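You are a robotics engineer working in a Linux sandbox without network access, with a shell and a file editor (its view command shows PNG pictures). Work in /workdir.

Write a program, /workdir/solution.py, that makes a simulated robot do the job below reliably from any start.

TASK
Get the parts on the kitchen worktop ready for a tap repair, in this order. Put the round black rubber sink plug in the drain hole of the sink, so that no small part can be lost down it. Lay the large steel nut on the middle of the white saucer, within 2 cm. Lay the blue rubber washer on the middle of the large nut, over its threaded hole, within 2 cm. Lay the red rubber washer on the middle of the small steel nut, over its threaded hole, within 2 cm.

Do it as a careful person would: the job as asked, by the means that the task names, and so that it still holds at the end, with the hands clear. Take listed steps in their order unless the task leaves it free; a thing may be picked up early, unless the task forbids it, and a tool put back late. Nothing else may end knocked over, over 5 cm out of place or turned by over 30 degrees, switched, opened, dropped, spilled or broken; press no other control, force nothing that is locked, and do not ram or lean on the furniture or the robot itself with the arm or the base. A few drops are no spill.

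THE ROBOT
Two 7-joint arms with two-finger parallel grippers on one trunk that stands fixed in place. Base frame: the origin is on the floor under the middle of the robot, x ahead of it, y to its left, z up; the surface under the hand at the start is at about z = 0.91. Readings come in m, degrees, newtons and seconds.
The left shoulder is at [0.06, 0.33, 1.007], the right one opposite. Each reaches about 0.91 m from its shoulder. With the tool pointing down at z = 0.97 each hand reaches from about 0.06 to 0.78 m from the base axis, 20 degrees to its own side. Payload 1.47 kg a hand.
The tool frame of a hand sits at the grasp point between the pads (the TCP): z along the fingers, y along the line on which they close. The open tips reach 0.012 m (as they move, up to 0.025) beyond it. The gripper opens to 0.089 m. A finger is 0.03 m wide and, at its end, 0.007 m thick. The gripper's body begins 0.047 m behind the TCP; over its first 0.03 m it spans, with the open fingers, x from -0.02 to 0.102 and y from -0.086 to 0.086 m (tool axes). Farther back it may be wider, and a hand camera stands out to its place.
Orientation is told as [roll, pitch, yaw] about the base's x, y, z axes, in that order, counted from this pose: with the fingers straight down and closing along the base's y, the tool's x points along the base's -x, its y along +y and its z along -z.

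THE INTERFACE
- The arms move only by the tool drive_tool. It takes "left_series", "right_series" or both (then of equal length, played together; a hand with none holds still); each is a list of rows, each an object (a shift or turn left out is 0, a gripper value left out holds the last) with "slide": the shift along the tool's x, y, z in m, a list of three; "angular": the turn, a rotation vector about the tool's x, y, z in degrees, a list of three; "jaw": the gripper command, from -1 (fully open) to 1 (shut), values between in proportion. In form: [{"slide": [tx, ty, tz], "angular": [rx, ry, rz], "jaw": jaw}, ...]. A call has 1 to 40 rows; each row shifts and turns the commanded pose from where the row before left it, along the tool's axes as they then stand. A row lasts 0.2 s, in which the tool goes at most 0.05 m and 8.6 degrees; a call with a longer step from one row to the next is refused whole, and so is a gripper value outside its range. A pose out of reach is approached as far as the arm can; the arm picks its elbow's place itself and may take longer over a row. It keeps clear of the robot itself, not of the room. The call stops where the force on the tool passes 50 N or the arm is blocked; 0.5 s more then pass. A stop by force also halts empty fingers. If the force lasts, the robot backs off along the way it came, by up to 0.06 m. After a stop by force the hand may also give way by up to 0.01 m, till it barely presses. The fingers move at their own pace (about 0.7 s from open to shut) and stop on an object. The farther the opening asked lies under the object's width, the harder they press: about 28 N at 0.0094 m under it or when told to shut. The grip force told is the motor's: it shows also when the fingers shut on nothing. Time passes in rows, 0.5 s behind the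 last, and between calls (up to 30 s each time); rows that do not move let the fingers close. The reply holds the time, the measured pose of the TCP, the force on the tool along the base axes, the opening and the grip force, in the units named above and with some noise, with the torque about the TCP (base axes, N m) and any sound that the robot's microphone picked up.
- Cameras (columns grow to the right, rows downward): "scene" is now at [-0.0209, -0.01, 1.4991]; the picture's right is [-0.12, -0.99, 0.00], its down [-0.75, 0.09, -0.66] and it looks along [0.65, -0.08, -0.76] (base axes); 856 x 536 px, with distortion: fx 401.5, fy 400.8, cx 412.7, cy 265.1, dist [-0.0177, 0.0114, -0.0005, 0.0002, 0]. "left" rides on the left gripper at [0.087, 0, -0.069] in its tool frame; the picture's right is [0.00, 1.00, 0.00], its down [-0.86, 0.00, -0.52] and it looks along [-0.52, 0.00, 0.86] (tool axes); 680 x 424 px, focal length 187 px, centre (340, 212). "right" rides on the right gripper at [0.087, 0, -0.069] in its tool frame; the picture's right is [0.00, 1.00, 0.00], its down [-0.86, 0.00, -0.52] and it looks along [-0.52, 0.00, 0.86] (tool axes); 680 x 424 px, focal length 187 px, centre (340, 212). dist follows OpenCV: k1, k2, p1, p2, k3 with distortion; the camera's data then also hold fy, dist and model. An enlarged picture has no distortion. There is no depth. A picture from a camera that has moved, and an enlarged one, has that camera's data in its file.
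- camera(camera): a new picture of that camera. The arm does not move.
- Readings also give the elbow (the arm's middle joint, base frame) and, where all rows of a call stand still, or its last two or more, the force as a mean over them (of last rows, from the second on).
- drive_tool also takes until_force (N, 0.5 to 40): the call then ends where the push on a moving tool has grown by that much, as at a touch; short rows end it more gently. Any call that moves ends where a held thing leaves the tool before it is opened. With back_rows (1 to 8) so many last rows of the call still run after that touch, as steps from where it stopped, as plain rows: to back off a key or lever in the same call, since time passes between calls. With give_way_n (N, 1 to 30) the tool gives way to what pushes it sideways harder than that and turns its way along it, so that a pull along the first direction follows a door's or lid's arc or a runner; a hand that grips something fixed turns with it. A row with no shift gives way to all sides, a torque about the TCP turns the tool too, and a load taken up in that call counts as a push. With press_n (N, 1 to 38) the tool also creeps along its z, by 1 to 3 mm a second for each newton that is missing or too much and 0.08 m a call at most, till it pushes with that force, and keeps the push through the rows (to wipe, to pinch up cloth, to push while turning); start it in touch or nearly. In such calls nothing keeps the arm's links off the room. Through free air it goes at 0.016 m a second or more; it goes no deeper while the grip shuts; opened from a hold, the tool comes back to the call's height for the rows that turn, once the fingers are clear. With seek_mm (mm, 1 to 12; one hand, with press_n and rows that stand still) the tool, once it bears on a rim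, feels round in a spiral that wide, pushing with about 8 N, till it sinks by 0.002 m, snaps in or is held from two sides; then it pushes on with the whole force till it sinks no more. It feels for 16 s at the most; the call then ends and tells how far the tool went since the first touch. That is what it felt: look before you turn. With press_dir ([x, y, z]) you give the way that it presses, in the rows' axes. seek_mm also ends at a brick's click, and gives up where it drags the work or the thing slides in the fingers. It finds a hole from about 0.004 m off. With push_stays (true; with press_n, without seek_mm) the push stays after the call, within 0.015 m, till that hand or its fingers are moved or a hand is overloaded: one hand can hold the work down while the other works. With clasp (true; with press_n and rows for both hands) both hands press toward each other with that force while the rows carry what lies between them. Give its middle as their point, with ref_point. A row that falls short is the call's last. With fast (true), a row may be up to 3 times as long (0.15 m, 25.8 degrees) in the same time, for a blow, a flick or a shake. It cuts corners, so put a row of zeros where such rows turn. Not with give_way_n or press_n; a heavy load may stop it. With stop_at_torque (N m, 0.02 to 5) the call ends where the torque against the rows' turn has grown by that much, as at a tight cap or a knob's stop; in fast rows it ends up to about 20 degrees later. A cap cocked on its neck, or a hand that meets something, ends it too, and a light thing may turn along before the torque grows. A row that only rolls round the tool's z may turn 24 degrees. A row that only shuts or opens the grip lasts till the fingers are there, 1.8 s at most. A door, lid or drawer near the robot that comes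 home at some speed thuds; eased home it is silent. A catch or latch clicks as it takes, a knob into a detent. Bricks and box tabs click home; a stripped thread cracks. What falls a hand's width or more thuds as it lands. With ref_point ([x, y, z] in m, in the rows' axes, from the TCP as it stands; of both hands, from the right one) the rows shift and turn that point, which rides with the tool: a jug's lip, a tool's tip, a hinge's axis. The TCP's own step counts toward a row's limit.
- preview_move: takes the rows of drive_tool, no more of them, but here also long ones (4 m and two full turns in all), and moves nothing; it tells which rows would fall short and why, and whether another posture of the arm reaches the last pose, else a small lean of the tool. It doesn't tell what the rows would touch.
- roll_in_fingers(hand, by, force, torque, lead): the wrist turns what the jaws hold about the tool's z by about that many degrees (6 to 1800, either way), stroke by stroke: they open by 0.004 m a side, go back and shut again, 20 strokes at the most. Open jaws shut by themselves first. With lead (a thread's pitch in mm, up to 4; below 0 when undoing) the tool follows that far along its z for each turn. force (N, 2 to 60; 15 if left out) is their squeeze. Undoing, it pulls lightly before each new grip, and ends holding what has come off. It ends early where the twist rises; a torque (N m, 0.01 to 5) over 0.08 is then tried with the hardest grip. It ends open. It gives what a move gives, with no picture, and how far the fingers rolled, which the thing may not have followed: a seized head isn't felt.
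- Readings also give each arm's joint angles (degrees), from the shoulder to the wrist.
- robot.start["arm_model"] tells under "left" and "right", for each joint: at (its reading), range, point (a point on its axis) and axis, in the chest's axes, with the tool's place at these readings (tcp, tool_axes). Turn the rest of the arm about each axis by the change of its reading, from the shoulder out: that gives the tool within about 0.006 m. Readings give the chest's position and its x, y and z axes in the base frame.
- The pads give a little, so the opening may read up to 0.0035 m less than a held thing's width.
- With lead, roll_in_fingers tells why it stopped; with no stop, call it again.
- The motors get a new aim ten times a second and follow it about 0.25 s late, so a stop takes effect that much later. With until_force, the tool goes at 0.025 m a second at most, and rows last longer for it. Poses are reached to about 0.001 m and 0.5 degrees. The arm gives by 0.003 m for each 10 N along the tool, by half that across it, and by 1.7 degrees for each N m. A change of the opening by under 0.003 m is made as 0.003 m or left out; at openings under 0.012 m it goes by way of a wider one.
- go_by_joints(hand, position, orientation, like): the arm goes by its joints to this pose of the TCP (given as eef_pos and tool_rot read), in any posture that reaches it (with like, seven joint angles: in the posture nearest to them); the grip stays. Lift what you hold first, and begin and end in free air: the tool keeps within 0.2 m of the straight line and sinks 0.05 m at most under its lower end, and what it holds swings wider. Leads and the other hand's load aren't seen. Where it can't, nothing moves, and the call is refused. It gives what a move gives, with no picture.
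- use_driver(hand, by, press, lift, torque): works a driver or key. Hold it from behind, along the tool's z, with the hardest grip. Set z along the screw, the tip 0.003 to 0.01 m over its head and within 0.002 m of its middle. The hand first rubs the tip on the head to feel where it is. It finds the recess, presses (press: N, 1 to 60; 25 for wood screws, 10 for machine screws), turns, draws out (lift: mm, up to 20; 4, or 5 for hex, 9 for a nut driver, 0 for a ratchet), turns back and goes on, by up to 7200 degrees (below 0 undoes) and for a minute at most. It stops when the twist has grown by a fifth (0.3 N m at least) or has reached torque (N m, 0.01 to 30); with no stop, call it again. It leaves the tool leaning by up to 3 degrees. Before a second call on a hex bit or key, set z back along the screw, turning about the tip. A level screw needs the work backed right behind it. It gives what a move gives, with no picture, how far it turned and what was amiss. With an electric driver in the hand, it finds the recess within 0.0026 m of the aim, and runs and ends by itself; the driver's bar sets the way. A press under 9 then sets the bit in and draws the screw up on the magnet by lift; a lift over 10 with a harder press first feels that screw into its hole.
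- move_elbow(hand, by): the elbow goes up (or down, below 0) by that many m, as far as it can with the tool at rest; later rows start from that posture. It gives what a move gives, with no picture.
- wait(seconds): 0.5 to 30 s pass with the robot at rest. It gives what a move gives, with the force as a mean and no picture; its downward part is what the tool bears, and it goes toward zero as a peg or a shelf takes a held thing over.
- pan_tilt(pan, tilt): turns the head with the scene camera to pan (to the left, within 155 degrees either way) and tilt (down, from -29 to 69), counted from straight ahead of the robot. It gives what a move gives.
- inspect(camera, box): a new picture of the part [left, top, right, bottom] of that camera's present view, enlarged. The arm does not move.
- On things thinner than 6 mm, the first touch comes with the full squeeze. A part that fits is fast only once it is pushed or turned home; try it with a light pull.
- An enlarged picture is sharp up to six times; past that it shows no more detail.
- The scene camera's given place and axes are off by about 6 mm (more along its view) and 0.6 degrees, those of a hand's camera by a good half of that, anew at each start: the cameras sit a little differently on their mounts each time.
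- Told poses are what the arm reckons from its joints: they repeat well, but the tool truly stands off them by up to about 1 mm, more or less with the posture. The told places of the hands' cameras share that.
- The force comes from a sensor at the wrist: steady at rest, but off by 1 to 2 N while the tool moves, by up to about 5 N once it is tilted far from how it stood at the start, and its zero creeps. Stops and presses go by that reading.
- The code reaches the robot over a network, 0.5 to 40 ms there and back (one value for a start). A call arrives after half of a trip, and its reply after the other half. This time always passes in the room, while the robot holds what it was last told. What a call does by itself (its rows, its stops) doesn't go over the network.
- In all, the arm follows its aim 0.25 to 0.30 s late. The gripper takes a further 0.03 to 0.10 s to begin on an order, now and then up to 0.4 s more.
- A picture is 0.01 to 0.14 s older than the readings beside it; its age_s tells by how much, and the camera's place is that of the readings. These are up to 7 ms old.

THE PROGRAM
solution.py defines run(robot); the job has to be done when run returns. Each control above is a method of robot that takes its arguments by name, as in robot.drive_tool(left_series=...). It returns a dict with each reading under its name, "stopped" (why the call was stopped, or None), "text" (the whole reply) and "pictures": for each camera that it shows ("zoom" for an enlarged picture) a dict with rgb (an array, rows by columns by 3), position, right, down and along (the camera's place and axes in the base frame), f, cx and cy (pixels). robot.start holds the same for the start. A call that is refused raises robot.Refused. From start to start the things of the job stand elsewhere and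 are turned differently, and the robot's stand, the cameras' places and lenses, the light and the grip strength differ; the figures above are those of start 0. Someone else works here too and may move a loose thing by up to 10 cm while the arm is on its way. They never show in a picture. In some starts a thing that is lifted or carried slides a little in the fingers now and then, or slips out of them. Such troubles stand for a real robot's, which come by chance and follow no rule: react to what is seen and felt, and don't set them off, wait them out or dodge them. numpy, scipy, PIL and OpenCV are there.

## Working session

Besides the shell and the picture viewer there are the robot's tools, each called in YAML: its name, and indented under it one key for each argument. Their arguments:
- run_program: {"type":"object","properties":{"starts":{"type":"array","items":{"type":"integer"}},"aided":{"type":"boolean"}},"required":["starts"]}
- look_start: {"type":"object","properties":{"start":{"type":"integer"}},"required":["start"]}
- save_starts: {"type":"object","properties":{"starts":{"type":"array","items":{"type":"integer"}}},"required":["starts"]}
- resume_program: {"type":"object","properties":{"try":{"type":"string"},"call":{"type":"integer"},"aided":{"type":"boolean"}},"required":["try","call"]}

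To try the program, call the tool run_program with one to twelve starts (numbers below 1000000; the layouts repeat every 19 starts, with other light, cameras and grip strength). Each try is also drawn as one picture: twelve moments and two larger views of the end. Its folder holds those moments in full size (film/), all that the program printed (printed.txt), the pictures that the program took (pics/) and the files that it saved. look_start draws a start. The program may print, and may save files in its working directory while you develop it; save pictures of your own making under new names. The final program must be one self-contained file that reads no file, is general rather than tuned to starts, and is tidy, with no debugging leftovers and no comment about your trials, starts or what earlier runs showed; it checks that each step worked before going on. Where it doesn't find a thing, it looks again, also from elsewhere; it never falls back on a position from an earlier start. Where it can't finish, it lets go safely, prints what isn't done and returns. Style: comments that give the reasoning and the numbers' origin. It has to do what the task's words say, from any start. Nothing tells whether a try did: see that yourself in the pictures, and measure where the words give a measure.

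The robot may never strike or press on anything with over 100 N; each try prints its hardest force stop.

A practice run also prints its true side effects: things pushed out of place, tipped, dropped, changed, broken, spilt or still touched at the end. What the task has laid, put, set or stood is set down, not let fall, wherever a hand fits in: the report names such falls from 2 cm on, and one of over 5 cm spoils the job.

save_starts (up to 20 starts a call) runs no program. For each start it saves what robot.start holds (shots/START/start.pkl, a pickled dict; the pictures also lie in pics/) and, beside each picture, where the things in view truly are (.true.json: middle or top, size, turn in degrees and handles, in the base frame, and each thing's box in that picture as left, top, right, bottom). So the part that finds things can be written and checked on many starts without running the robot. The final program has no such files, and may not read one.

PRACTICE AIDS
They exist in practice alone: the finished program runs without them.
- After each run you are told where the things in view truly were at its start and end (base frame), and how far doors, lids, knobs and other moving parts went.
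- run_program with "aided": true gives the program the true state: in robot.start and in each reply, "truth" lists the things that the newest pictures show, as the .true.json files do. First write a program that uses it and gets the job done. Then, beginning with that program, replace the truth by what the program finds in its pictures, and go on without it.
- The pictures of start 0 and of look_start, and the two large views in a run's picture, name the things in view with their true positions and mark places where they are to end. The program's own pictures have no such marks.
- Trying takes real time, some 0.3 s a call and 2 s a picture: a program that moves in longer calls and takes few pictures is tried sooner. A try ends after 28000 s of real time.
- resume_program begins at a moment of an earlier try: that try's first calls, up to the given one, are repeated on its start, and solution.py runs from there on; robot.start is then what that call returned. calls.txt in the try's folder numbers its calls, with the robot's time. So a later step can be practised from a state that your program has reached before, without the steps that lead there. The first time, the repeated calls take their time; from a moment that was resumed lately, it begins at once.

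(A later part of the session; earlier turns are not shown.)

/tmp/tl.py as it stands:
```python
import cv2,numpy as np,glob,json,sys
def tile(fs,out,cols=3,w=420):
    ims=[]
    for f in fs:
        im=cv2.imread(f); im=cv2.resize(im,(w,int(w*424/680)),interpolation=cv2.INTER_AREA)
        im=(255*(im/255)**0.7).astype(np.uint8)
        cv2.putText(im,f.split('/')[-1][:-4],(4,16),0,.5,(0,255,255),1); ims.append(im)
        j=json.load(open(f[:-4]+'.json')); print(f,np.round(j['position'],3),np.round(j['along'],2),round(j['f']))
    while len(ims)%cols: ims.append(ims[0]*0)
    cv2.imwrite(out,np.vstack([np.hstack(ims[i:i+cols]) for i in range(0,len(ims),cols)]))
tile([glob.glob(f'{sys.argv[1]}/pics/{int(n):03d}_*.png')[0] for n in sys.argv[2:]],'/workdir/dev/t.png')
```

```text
The red washer is on the small nut, 0.002 m from its middle.

start 313: the program ran to its end; ended at 247 s after 167 calls; force stops 0; side effects: none; picture: runs/056_start313/film.png
truly, at the start (base frame, m): sink plug middle [0.559, -0.168, 0.925], turned -106.0 degrees; sink outlet top [0.525, 0.295, 0.767], turned -90.0 degrees; m sixteen nut middle [0.255, -0.561, 0.916], turned -64.0 degrees; saucer middle [0.305, -0.3, 0.919], turned -179.0 degrees; trap washer middle [0.273, -0.387, 0.911], turned -84.0 degrees; hose washer middle [0.294, -0.674, 0.911], turned -159.0 degrees; m ten nut middle [0.471, -0.625, 0.914], turned -111.0 degrees; tap lever middle [0.623, -0.024, 1.064], turned to -0.0 degrees (shut 0.0, open 28.0); dish cloth middle [0.608, 0.055, 0.997], its own corners [[0.633, 0.02, 0.944], [0.598, 0.106, 0.957], [0.579, 0.101, 0.958], [0.611, 0.014, 0.945]], 20% lying open; key tag middle [0.32, -0.576, 0.911], turned 0.0 degrees; kettle lid middle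 [0.661, -0.689, 1.136], turned to -0.0 degrees (shut 0.0, open 82.0); kettle middle [0.666, -0.714, 1.03], turned -78.0 degrees; kettle switch middle [0.58, -0.757, 0.948], turned to 0.0 degrees (shut 0.0, open 14.0); kettle base middle [0.66, -0.685, 0.921], turned -78.0 degrees; kettle plug middle [0.829, -0.128, 1.075], turned -90.0 degrees
truly, at the end (base frame, m): sink plug middle [0.525, 0.296, 0.78], turned -91.0 degrees; sink outlet top [0.525, 0.295, 0.767], turned -90.0 degrees; m sixteen nut middle [0.306, -0.299, 0.921], turned 80.0 degrees; saucer middle [0.305, -0.3, 0.919], turned -179.0 degrees; trap washer middle [0.305, -0.3, 0.929], turned -152.0 degrees; hose washer middle [0.472, -0.625, 0.919], turned -172.0 degrees; key tag middle [0.32, -0.576, 0.911], turned 0.0 degrees; dishwasher start key middle [0.248, -0.365, 0.815], slid to -0.0 (shut 0.0, open 0.003); dishwasher rinse key middle [0.248, -0.276, 0.835], slid to -0.0 (shut 0.0, open 0.003); sponge middle [0.582, 0.55, 0.926]; dishwasher quick key middle [0.248, -0.238, 0.835], slid to -0.0 (shut 0.0, open 0.003); checked hand towel middle [-0.108, 0.571, 1.023], its own corners [[-0.215, 0.56, 0.655], [-0.053, 0.545, 0.656], [-0.126, 0.521, 1.222], [-0.098, 0.599, 1.219]], 5% lying open; cutlery drawer middle [0.448, -0.79, 0.797], slid to 0.0 (shut 0.0, open 0.42); kettle switch middle [0.58, -0.757, 0.948], turned to 0.0 degrees (shut 0.0, open 14.0); washing-up liquid bottle middle [0.715, 0.55, 1.04], turned -48.0 degrees
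truly, parts that move: tap lever turns from 0 (shut) to 28 (open) degrees: -0 at the start, -0 to -0 on the way, -0 at the end; kettle lid turns from 0 (shut) to 82 (open) degrees: -0 at the start, -0 to -0 on the way, -0 at the end; kettle switch turns from 0 (shut) to 14 (open) degrees: 0 at the start, 0 to 0 on the way, 0 at the end; cutlery drawer slides from 0 (shut) to 420 (open) mm: 0 at the start, 0 to 0 on the way, 0 at the end; soap pump slides from 0 (shut) to 13 (open) mm: -0 at the start, -0 to -0 on the way, -0 at the end; dishwasher start key slides from 0 (shut) to 3 (open) mm: -0 at the start, -0 to -0 on the way, -0 at the end; dishwasher power key slides from 0 (shut) to 3 (open) mm: -0 at the start, -0 to -0 on the way, -0 at the end; portion drawer slides from 0 (shut) to 420 (open) mm: 0 at the start, 0 to 0 on the way, 0 at the end
The sink plug is on the drain, 0.002 m from its middle.
Setback: it slipped out of the fingers.
The large nut is on the saucer, 0.000 m from its middle.
The blue washer is on the large nut, 0.001 m from its middle.
The red washer is on the small nut, 0.001 m from its middle.

start 314: the program ran to its end; ended at 206 s after 128 calls; force stops 0; side effects: none; picture: runs/056_start314/film.png
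truly, at the start (base frame, m): sink plug middle [0.656, -0.083, 0.925], turned 63.0 degrees; sink outlet top [0.525, 0.345, 0.767], turned -90.0 degrees; m sixteen nut middle [0.501, -0.205, 0.916], turned -156.0 degrees; saucer middle [0.54, -0.328, 0.919], turned 154.0 degrees; trap washer middle [0.44, -0.286, 0.911], turned -86.0 degrees; hose washer middle [0.318, -0.239, 0.911], turned 130.0 degrees; m ten nut middle [0.514, -0.519, 0.914], turned 35.0 degrees; sponge middle [0.582, 0.6, 0.926]; bottle cap middle [0.715, 0.6, 1.165], turned -48.0 degrees; washing-up liquid bottle middle [0.715, 0.6, 1.04], turned -48.0 degrees; dishwasher start key middle [0.248, -0.315, 0.815], slid to -0.0 (shut 0.0, open 0.003); key tag middle [0.32, -0.56, 0.911], turned 0.0 degrees; soap pump middle [0.791, 0.555, 1.125], slid to -0.0 (shut 0.0, open 0.013); hand soap bottle middle [0.798, 0.574, 1.001], turned -20.0 degrees; tap lever middle [0.623, 0.026, 1.064], turned to -0.0 degrees (shut 0.0, open 28.0); dish cloth middle [0.608, 0.105, 0.997], its own corners [[0.633, 0.07, 0.944], [0.598, 0.156, 0.957], [0.579, 0.151, 0.958], [0.611, 0.064, 0.945]], 20% lying open
truly, at the end (base frame, m): sink plug middle [0.525, 0.347, 0.78], turned 83.0 degrees; sink outlet top [0.525, 0.345, 0.767], turned -90.0 degrees; m sixteen nut middle [0.54, -0.328, 0.921], turned -155.0 degrees; saucer middle [0.54, -0.328, 0.919], turned 154.0 degrees; trap washer middle [0.54, -0.328, 0.929], turned -86.0 degrees; hose washer middle [0.515, -0.519, 0.919], turned 125.0 degrees; key tag middle [0.32, -0.56, 0.911], turned 0.0 degrees; dishwasher start key middle [0.248, -0.315, 0.815], slid to -0.0 (shut 0.0, open 0.003); cutlery drawer middle [0.448, -0.74, 0.797], slid to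 0.0 (shut 0.0, open 0.42); sponge middle [0.582, 0.6, 0.926]; kettle switch middle [0.58, -0.707, 0.948], turned to 0.0 degrees (shut 0.0, open 14.0)
truly, parts that move: dishwasher start key slides from 0 (shut) to 3 (open) mm: -0 at the start, -0 to -0 on the way, -0 at the end; soap pump slides from 0 (shut) to 13 (open) mm: -0 at the start, -0 to -0 on the way, -0 at the end; tap lever turns from 0 (shut) to 28 (open) degrees: -0 at the start, -0 to -0 on the way, -0 at the end; kettle switch turns from 0 (shut) to 14 (open) degrees: 0 at the start, 0 to 0 on the way, 0 at the end; kettle lid turns from 0 (shut) to 82 (open) degrees: -0 at the start, -0 to -0 on the way, -0 at the end; cutlery drawer slides from 0 (shut) to 420 (open) mm: 0 at the start, 0 to 0 on the way, 0 at the end; dishwasher rinse key slides from 0 (shut) to 3 (open) mm: -0 at the start, -0 to -0 on the way, -0 at the end; dishwasher quick key slides from 0 (shut) to 3 (open) mm: -0 at the start, -0 to -0 on the way, -0 at the end
The sink plug is on the drain, 0.002 m from its middle.
The large nut is on the saucer, 0.000 m from its middle.
The blue washer is on the large nut, 0.000 m from its middle.
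The red washer is on the small nut, 0.001 m from its middle.

start 315: the program ran to its end; ended at 274 s after 171 calls; force stops 0; side effects: none; picture: runs/056_start315/film.png
truly, at the start (base frame, m): sink plug middle [0.78, -0.046, 0.925], turned -125.0 degrees; sink outlet top [0.575, 0.295, 0.767], turned -90.0 degrees; m sixteen nut middle [0.329, -0.493, 0.916], turned -1.0 degrees; saucer middle [0.583, -0.391, 0.919], turned -8.0 degrees; trap washer middle [0.354, -0.234, 0.911], turned -29.0 degrees; hose washer middle [0.385, -0.595, 0.911], turned 133.0 degrees; m ten nut middle [0.478, -0.45, 0.914], turned -147.0 degrees; key tag middle [0.37, -0.51, 0.911], turned 0.0 degrees; sponge middle [0.632, 0.55, 0.926]; dishwasher start key middle [0.298, -0.365, 0.815], slid to -0.0 (shut 0.0, open 0.003); bottle cap middle [0.765, 0.55, 1.165], turned -48.0 degrees; dishwasher rinse key middle [0.298, -0.276, 0.835], slid to -0.0 (shut 0.0, open 0.003); washing-up liquid bottle middle [0.765, 0.55, 1.04], turned -48.0 degrees; dishwasher quick key middle [0.298, -0.238, 0.835], slid to -0.0 (shut 0.0, open 0.003); dishwasher eco key middle [0.298, -0.2, 0.835], slid to -0.0 (shut 0.0, open 0.003); soap pump middle [0.841, 0.505, 1.125], slid to -0.0 (shut 0.0, open 0.013)
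truly, at the end (base frame, m): sink outlet top [0.575, 0.295, 0.767], turned -90.0 degrees; m sixteen nut middle [0.585, -0.39, 0.921], turned 23.0 degrees; saucer middle [0.583, -0.391, 0.919], turned -8.0 degrees; trap washer middle [0.585, -0.39, 0.929], turned -53.0 degrees; hose washer middle [0.479, -0.451, 0.919], turned 145.0 degrees; m ten nut middle [0.478, -0.45, 0.914], turned -147.0 degrees; key tag middle [0.37, -0.51, 0.911], turned 0.0 degrees; dishwasher start key middle [0.298, -0.365, 0.815], slid to -0.0 (shut 0.0, open 0.003); tea towel middle [0.071, 0.565, 1.019], its own corners [[0.079, 0.598, 0.643], [0.067, 0.54, 0.647], [0.031, 0.55, 1.242], [0.073, 0.599, 1.228]], 4% lying open; dishwasher rinse key middle [0.298, -0.276, 0.835], slid to -0.0 (shut 0.0, open 0.003); dishwasher quick key middle [0.298, -0.238, 0.835], slid to -0.0 (shut 0.0, open 0.003); checked hand towel middle [-0.058, 0.571, 1.023], its own corners [[-0.165, 0.56, 0.655], [-0.003, 0.545, 0.656], [-0.076, 0.521, 1.222], [-0.048, 0.599, 1.219]], 5% lying open; sponge middle [0.632, 0.55, 0.926]; cutlery drawer middle [0.498, -0.79, 0.797], slid to 0.0 (shut 0.0, open 0.42)
truly, parts that move: dishwasher start key slides from 0 (shut) to 3 (open) mm: -0 at the start, -0 to -0 on the way, -0 at the end; dishwasher rinse key slides from 0 (shut) to 3 (open) mm: -0 at the start, -0 to -0 on the way, -0 at the end; dishwasher quick key slides from 0 (shut) to 3 (open) mm: -0 at the start, -0 to -0 on the way, -0 at the end; dishwasher eco key slides from 0 (shut) to 3 (open) mm: -0 at the start, -0 to -0 on the way, -0 at the end; soap pump slides from 0 (shut) to 13 (open) mm: -0 at the start, -0 to -0 on the way, -0 at the end; kettle lid turns from 0 (shut) to 82 (open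) degrees: -0 at the start, -0 to -0 on the way, -0 at the end; dishwasher power key slides from 0 (shut) to 3 (open) mm: -0 at the start, -0 to -0 on the way, -0 at the end; kettle switch turns from 0 (shut) to 14 (open) degrees: 0 at the start, 0 to 0 on the way, 0 at the end
The sink plug is on the drain, 0.002 m from its middle.
The large nut is on the saucer, 0.001 m from its middle.
The blue washer is on the large nut, 0.001 m from its middle.
The red washer is on the small nut, 0.002 m from its middle.

start 322: the program ran to its end; ended at 248 s after 148 calls; force stops 0; side effects: none; picture: runs/056_start322/film.png
truly, at the start (base frame, m): sink plug middle [0.711, 0.64, 0.925], turned 126.0 degrees; sink outlet top [0.525, 0.945, 0.767], turned -90.0 degrees; m sixteen nut middle [0.369, 0.414, 0.916], turned 80.0 degrees; saucer middle [0.553, 0.377, 0.919], turned 63.0 degrees; trap washer middle [0.443, 0.339, 0.911], turned 31.0 degrees; hose washer middle [0.469, 0.097, 0.911], turned 93.0 degrees; m ten nut middle [0.54, 0.106, 0.914], turned 86.0 degrees; key tag middle [0.412, 0.19, 0.911], turned 0.0 degrees; kettle lid middle [0.661, -0.039, 1.136], turned to -0.0 degrees (shut 0.0, open 82.0); kettle switch middle [0.58, -0.107, 0.948], turned to 0.0 degrees (shut 0.0, open 14.0); kettle middle [0.666, -0.064, 1.03], turned -78.0 degrees; kettle base middle [0.66, -0.035, 0.921], turned -78.0 degrees; cutlery drawer middle [0.448, -0.14, 0.797], slid to 0.0 (shut 0.0, open 0.42)
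truly, at the end (base frame, m): sink plug middle [0.523, 0.945, 0.78], turned 139.0 degrees; sink outlet top [0.525, 0.945, 0.767], turned -90.0 degrees; m sixteen nut middle [0.553, 0.376, 0.921], turned 48.0 degrees; saucer middle [0.553, 0.377, 0.919], turned 63.0 degrees; trap washer middle [0.552, 0.377, 0.929], turned 22.0 degrees; hose washer middle [0.54, 0.106, 0.919], turned 108.0 degrees; m ten nut middle [0.54, 0.106, 0.914], turned 86.0 degrees; dishwasher start key middle [0.248, 0.285, 0.815], slid to -0.0 (shut 0.0, open 0.003); cutlery drawer middle [0.448, -0.14, 0.797], slid to 0.0 (shut 0.0, open 0.42); key tag middle [0.412, 0.19, 0.911], turned 0.0 degrees; kettle switch middle [0.58, -0.107, 0.948], turned to 0.0 degrees (shut 0.0, open 14.0); tap lever middle [0.623, 0.626, 1.064], turned to -0.0 degrees (shut 0.0, open 28.0); dish cloth middle [0.608, 0.705, 0.997], its own corners [[0.633, 0.671, 0.944], [0.598, 0.756, 0.957], [0.579, 0.751, 0.958], [0.61, 0.664, 0.945]], 20% lying open
truly, parts that move: kettle lid turns from 0 (shut) to 82 (open) degrees: -0 at the start, -0 to -0 on the way, -0 at the end; kettle switch turns from 0 (shut) to 14 (open) degrees: 0 at the start, 0 to 0 on the way, 0 at the end; cutlery drawer slides from 0 (shut) to 420 (open) mm: 0 at the start, 0 to 0 on the way, 0 at the end; tap lever turns from 0 (shut) to 28 (open) degrees: -0 at the start, -0 to -0 on the way, -0 at the end; dishwasher start key slides from 0 (shut) to 3 (open) mm: -0 at the start, -0 to -0 on the way, -0 at the end; dishwasher door turns from 0 (shut) to 89 (open) degrees: 0 at the start, 0 to 0 on the way, 0 at the end; portion drawer slides from 0 (shut) to 420 (open) mm: 0 at the start, 0 to 0 on the way, 0 at the end
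The sink plug is on the drain, 0.002 m from its middle.
The large nut is on the saucer, 0.001 m from its middle.
The blue washer is on the large nut, 0.001 m from its middle.
The red washer is on the small nut, 0.000 m from its middle.

start 341: the program ran to its end; ended at 368 s after 193 calls; force stops 0; side effects: none; picture: runs/056_start341/film.png
truly, at the start (base frame, m): sink plug middle [0.711, 0.64, 0.925], turned 126.0 degrees; sink outlet top [0.525, 0.945, 0.767], turned -90.0 degrees; m sixteen nut middle [0.369, 0.414, 0.916], turned 80.0 degrees; saucer middle [0.553, 0.377, 0.919], turned 63.0 degrees; trap washer middle [0.443, 0.339, 0.911], turned 31.0 degrees; hose washer middle [0.469, 0.097, 0.911], turned 93.0 degrees; m ten nut middle [0.54, 0.106, 0.914], turned 86.0 degrees; tap lever middle [0.623, 0.626, 1.064], turned to -0.0 degrees (shut 0.0, open 28.0); key tag middle [0.412, 0.19, 0.911], turned 0.0 degrees; dish cloth middle [0.608, 0.705, 0.997], its own corners [[0.633, 0.67, 0.944], [0.598, 0.756, 0.957], [0.579, 0.751, 0.958], [0.611, 0.664, 0.945]], 20% lying open; kettle lid middle [0.661, -0.039, 1.136], turned to -0.0 degrees (shut 0.0, open 82.0); kettle switch middle [0.58, -0.107, 0.948], turned to 0.0 degrees (shut 0.0, open 14.0); kettle middle [0.666, -0.064, 1.03], turned -78.0 degrees; dishwasher start key middle [0.248, 0.285, 0.815], slid to -0.0 (shut 0.0, open 0.003); kettle base middle [0.66, -0.035, 0.921], turned -78.0 degrees; cutlery drawer middle [0.448, -0.14, 0.797], slid to 0.0 (shut 0.0, open 0.42)
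truly, at the end (base frame, m): sink plug middle [0.525, 0.943, 0.78], turned 119.0 degrees; sink outlet top [0.525, 0.945, 0.767], turned -90.0 degrees; m sixteen nut middle [0.552, 0.376, 0.921], turned 41.0 degrees; saucer middle [0.553, 0.377, 0.919], turned 63.0 degrees; trap washer middle [0.552, 0.375, 0.929], turned 38.0 degrees; hose washer middle [0.541, 0.105, 0.919], turned 108.0 degrees; m ten nut middle [0.54, 0.106, 0.914], turned 86.0 degrees; dishwasher start key middle [0.248, 0.285, 0.815], slid to -0.0 (shut 0.0, open 0.003); cutlery drawer middle [0.448, -0.14, 0.797], slid to 0.0 (shut 0.0, open 0.42); key tag middle [0.412, 0.19, 0.911], turned 0.0 degrees; kettle switch middle [0.58, -0.107, 0.948], turned to 0.0 degrees (shut 0.0, open 14.0); tap lever middle [0.623, 0.626, 1.064], turned to -0.0 degrees (shut 0.0, open 28.0); dish cloth middle [0.608, 0.705, 0.997], its own corners [[0.633, 0.67, 0.944], [0.598, 0.756, 0.957], [0.579, 0.751, 0.958], [0.611, 0.664, 0.945]], 20% lying open
truly, parts that move: tap lever turns from 0 (shut) to 28 (open) degrees: -0 at the start, -0 to -0 on the way, -0 at the end; kettle lid turns from 0 (shut) to 82 (open) degrees: -0 at the start, -0 to -0 on the way, -0 at the end; kettle switch turns from 0 (shut) to 14 (open) degrees: 0 at the start, 0 to 0 on the way, 0 at the end; dishwasher start key slides from 0 (shut) to 3 (open) mm: -0 at the start, -0 to -0 on the way, -0 at the end; cutlery drawer slides from 0 (shut) to 420 (open) mm: 0 at the start, 0 to 0 on the way, 0 at the end; portion drawer slides from 0 (shut) to 420 (open) mm: 0 at the start, 0 to 0 on the way, 0 at the end; dishwasher door turns from 0 (shut) to 89 (open) degrees: 0 at the start, 0 to 0 on the way, 0 at the end
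The sink plug is on the drain, 0.002 m from its middle.
The large nut is on the saucer, 0.001 m from its middle.
The blue washer is on the large nut, 0.001 m from its middle.
The red washer is on the small nut, 0.002 m from its middle.
```

```bash
cd /workdir; ls runs/056_start306/pics/*.png | sed 's/.*\///; s/.png//' | tr '\n' ' '; echo; awk '{printf "%s:%s:%s ", $1,$2,substr($4,1,3)}' runs/056_start306/calls.txt | cut -c1-2600; echo; ls runs/056_start315/pics/*.png | sed 's/.*\///; s/.png//' | tr '\n' ' '
```

```text
000_left 000_right 000_scene 001_left 002_right 018_zoom 019_zoom 020_zoom 021_zoom 022_zoom 023_zoom 026_scene 027_zoom 028_zoom 029_zoom 030_zoom 032_scene 033_zoom 035_scene 036_zoom 041_zoom 046_zoom 048_zoom 049_zoom 051_zoom 063_zoom 072_zoom 073_zoom 082_zoom 083_zoom 086_zoom 095_zoom 096_zoom 097_zoom 100_zoom 102_scene 103_zoom 106_zoom 107_zoom 110_zoom 120_zoom 121_zoom 124_zoom 133_zoom 134_zoom 136_zoom 137_zoom 138_zoom 146_zoom 147_zoom 151_zoom 152_zoom 154_zoom 164_zoom 165_zoom 166_zoom 174_zoom 175_zoom 176_zoom 177_zoom 179_scene 180_zoom 181_zoom 183_scene 184_zoom 186_scene 187_zoom 189_scene 190_zoom 192_scene 193_zoom 195_scene 196_zoom 198_zoom 201_zoom 202_zoom 204_zoom 214_zoom 215_zoom 216_zoom 224_zoom 225_zoom 227_scene 228_zoom 
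1:1.5:cam 2:1.5:cam 3:10.6:dri 4:14.7:dri 5:17.6:dri 6:18.9:mov 7:27.6:dri 8:31.3:dri 9:34.3:dri 10:35.2:mov 11:49.1:dri 12:50.5:dri 13:50.5:ins 14:50.8:ins 15:50.9:ins 16:52.2:ins 17:53.9:ins 18:55.4:ins 19:57.7:pan 20:57.7:cam 21:57.7:ins 22:59.6:ins 23:59.7:ins 24:59.9:ins 25:61.9:pan 26:61.9:cam 27:61.9:ins 28:64.3:pan 29:64.3:cam 30:64.3:ins 31:66.8:dri 32:68.9:dri 33:70.5:dri 34:70.5:ins 35:73.0:dri 36:75.2:dri 37:77.1:dri 38:77.1:ins 39:79.5:dri 40:79.5:ins 41:79.8:ins 42:81.3:dri 43:81.3:ins 44:84.0:dri 45:85.8:dri 46:86.8:dri 47:87.6:dri 48:89.5:dri 49:92.0:dri 50:94.7:dri 51:96.0:dri 52:96.0:ins 53:98.0:dri 54:99.1:dri 55:101.2:dri 56:102.4:dri 57:103.4:dri 58:104.6:dri 59:106.2:dri 60:106.2:ins 61:107.8:ins 62:109.6:dri 63:111.2:dri 64:113.9:dri 65:114.8:mov 66:115.9:dri 67:118.9:dri 68:119.0:ins 69:119.2:ins 70:120.9:dri 71:120.9:ins 72:123.7:dri 73:125.7:dri 74:126.4:dri 75:127.6:dri 76:128.5:dri 77:130.3:dri 78:132.9:dri 79:132.9:ins 80:133.2:ins 81:133.5:ins 82:136.2:dri 83:136.2:ins 84:141.3:pan 85:141.3:cam 86:141.4:ins 87:146.4:dri 88:147.8:dri 89:147.8:ins 90:148.2:ins 91:152.1:dri 92:152.1:ins 93:156.8:dri 94:157.9:dri 95:158.6:dri 96:159.5:dri 97:160.5:dri 98:161.2:dri 99:163.1:dri 100:165.4:dri 101:165.4:ins 102:165.7:ins 103:170.2:dri 104:170.2:ins 105:175.4:dri 106:176.8:dri 107:177.5:dri 108:178.9:dri 109:179.6:dri 110:181.5:dri 111:182.9:dri 112:182.9:ins 113:182.9:ins 114:184.4:dri 115:184.4:ins 116:184.7:ins 117:184.9:ins 118:187.1:dri 119:188.1:dri 120:190.1:dri 121:191.1:dri 122:192.2:dri 123:193.8:dri 124:193.8:ins 125:196.6:ins 126:200.6:dri 127:202.2:dri 128:202.2:ins 129:202.5:ins 130:203.6:dri 131:203.6:ins 132:205.7:dri 133:207.5:dri 134:208.4:dri 135:209.3:dri 136:210.2:dri 137:211.2:dri 138:213.2:dri 139:214.6:dri 140:214.6:ins 141:215.5:ins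 142:216.3:ins 143:218.1:dri 144:219.2:dri 145:221.2:dri 146:222.1:dri 147:223.2:dri 148:224.8:dri 149:224.8:ins 150:226.6:ins 151:226.7:ins 152:226.8:ins 153:228.4:pan 154:228.4:cam 155:228.4:ins 156:228.5:ins 157:230.0:pan 158:230.0:cam 159:230.0:ins 160:231.4:pan 161:231.4:cam 162:231.4:ins 163:232.7:pan 164:232.7:cam 165:232.8:ins 166:234.2:pan 167:234.2:cam 168:234.3:ins 169:236.5:pan 170:236.5:cam 171:236.5:ins 172:238.2:dri 173:238.2:ins 174:239.6:dri 175:241.4:dri 176:241.5:ins 177:241.8:ins 178:242.8:dri 179:242.8:ins 180:245.0:dri 181:246.7:dri 182:247.7:dri 183:248.7:dri 184:250.1:dri 185:251.0:dri 186:252.9:dri 187:255.9:dri 188:255.9:ins 189:256.3:ins 190:256.7:ins 191:258.6:dri 192:259.6:dri 193:261.9:dri 194:262.8:dri 195:264.1:dri 196:265.7:dri 197:265.7:ins 198:26

000_left 000_right 000_scene 001_left 002_right 018_zoom 019_zoom 020_zoom 021_zoom 022_zoom 024_zoom 025_zoom 028_scene 029_zoom 031_scene 032_zoom 033_zoom 035_scene 036_zoom 038_scene 039_zoom 044_zoom 049_zoom 059_zoom 060_zoom 065_zoom 067_zoom 079_zoom 088_zoom 091_zoom 101_zoom 111_zoom 112_zoom 118_zoom 120_zoom 129_zoom 131_zoom 132_zoom 133_zoom 141_zoom 142_zoom 146_zoom 148_zoom 150_zoom 160_zoom 161_zoom 162_zoom 170_zoom 173_zoom 176_zoom 185_zoom 187_zoom 188_zoom 190_zoom 197_zoom 198_zoom 
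```

View /workdir/runs/056_start306/film.png

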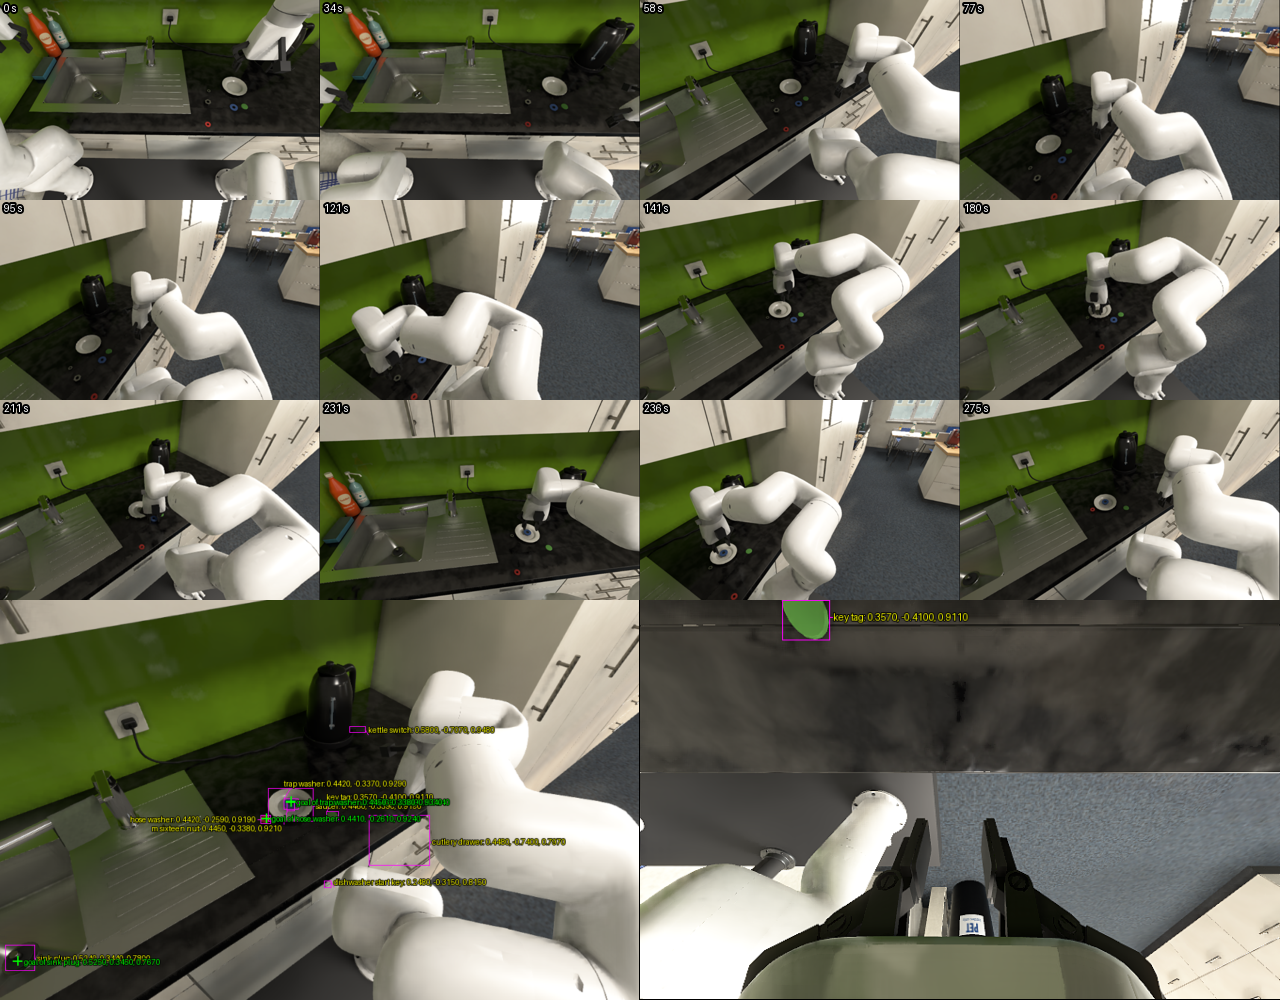

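```bash
cd /workdir; cmp solution.py /tmp/solution_ctx11b.py && echo same; ls runs | tail -15; python3 /tmp/tl.py runs/056_start306 97 100 103 106 107 110 120 121 124 133 134 136; ls runs/056_start306/pics | wc -l; cat runs/056_start306/printed.txt
```

```text
same
054_start303
055_start199
055_start303
056_start306
056_start307
056_start308
056_start309
056_start310
056_start311
056_start312
056_start313
056_start314
056_start315
056_start322
056_start341
runs/056_start306/pics/097_zoom.png [ 0.536 -0.399  1.054] [-0.52  0.06 -0.85] 1114
runs/056_start306/pics/100_zoom.png [ 0.556 -0.401  1.041] [-0.52  0.06 -0.85] 187
runs/056_start306/pics/103_zoom.png [-0.033 -0.054  1.508] [ 0.58 -0.46 -0.68] 2388
runs/056_start306/pics/106_zoom.png [ 0.527 -0.31   1.049] [-0.51 -0.11 -0.86] 993
runs/056_start306/pics/107_zoom.png [ 0.528 -0.31   1.048] [-0.51 -0.11 -0.85] 817
runs/056_start306/pics/110_zoom.png [ 0.517 -0.307  1.048] [-0.51 -0.11 -0.86] 820
runs/056_start306/pics/120_zoom.png [ 0.504 -0.403  1.035] [-0.45  0.48 -0.75] 1114
runs/056_start306/pics/121_zoom.png [ 0.504 -0.403  1.035] [-0.45  0.48 -0.75] 1114
runs/056_start306/pics/124_zoom.png [ 0.503 -0.392  1.034] [-0.45  0.48 -0.75] 1116
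runs/056_start306/pics/133_zoom.png [ 0.546 -0.426  1.039] [-0.6   0.27 -0.75] 466
runs/056_start306/pics/134_zoom.png [ 0.546 -0.426  1.039] [-0.6   0.27 -0.75] 187
runs/056_start306/pics/136_zoom.png [ 0.528 -0.349  1.039] [-0.65  0.07 -0.75] 415
168
The sink plug is on the drain, 0.002 m from its middle.
Setback: it slipped out of the fingers.
Setback: the fingers missed the large nut.
The large nut is on the saucer, 0.002 m from its middle.
The blue washer is on the large nut, 0.002 m from its middle.
The red washer is on the small nut, 0.002 m from its middle.
```

```bash
cd /workdir; wc -l src/*
```

```text
   57 src/00_head.py
  116 src/10_room.py
  288 src/20_arm.py
  165 src/30_hand.py
  165 src/40_things.py
  260 src/50_vision.py
  673 src/60_job.py
 1724 total
```

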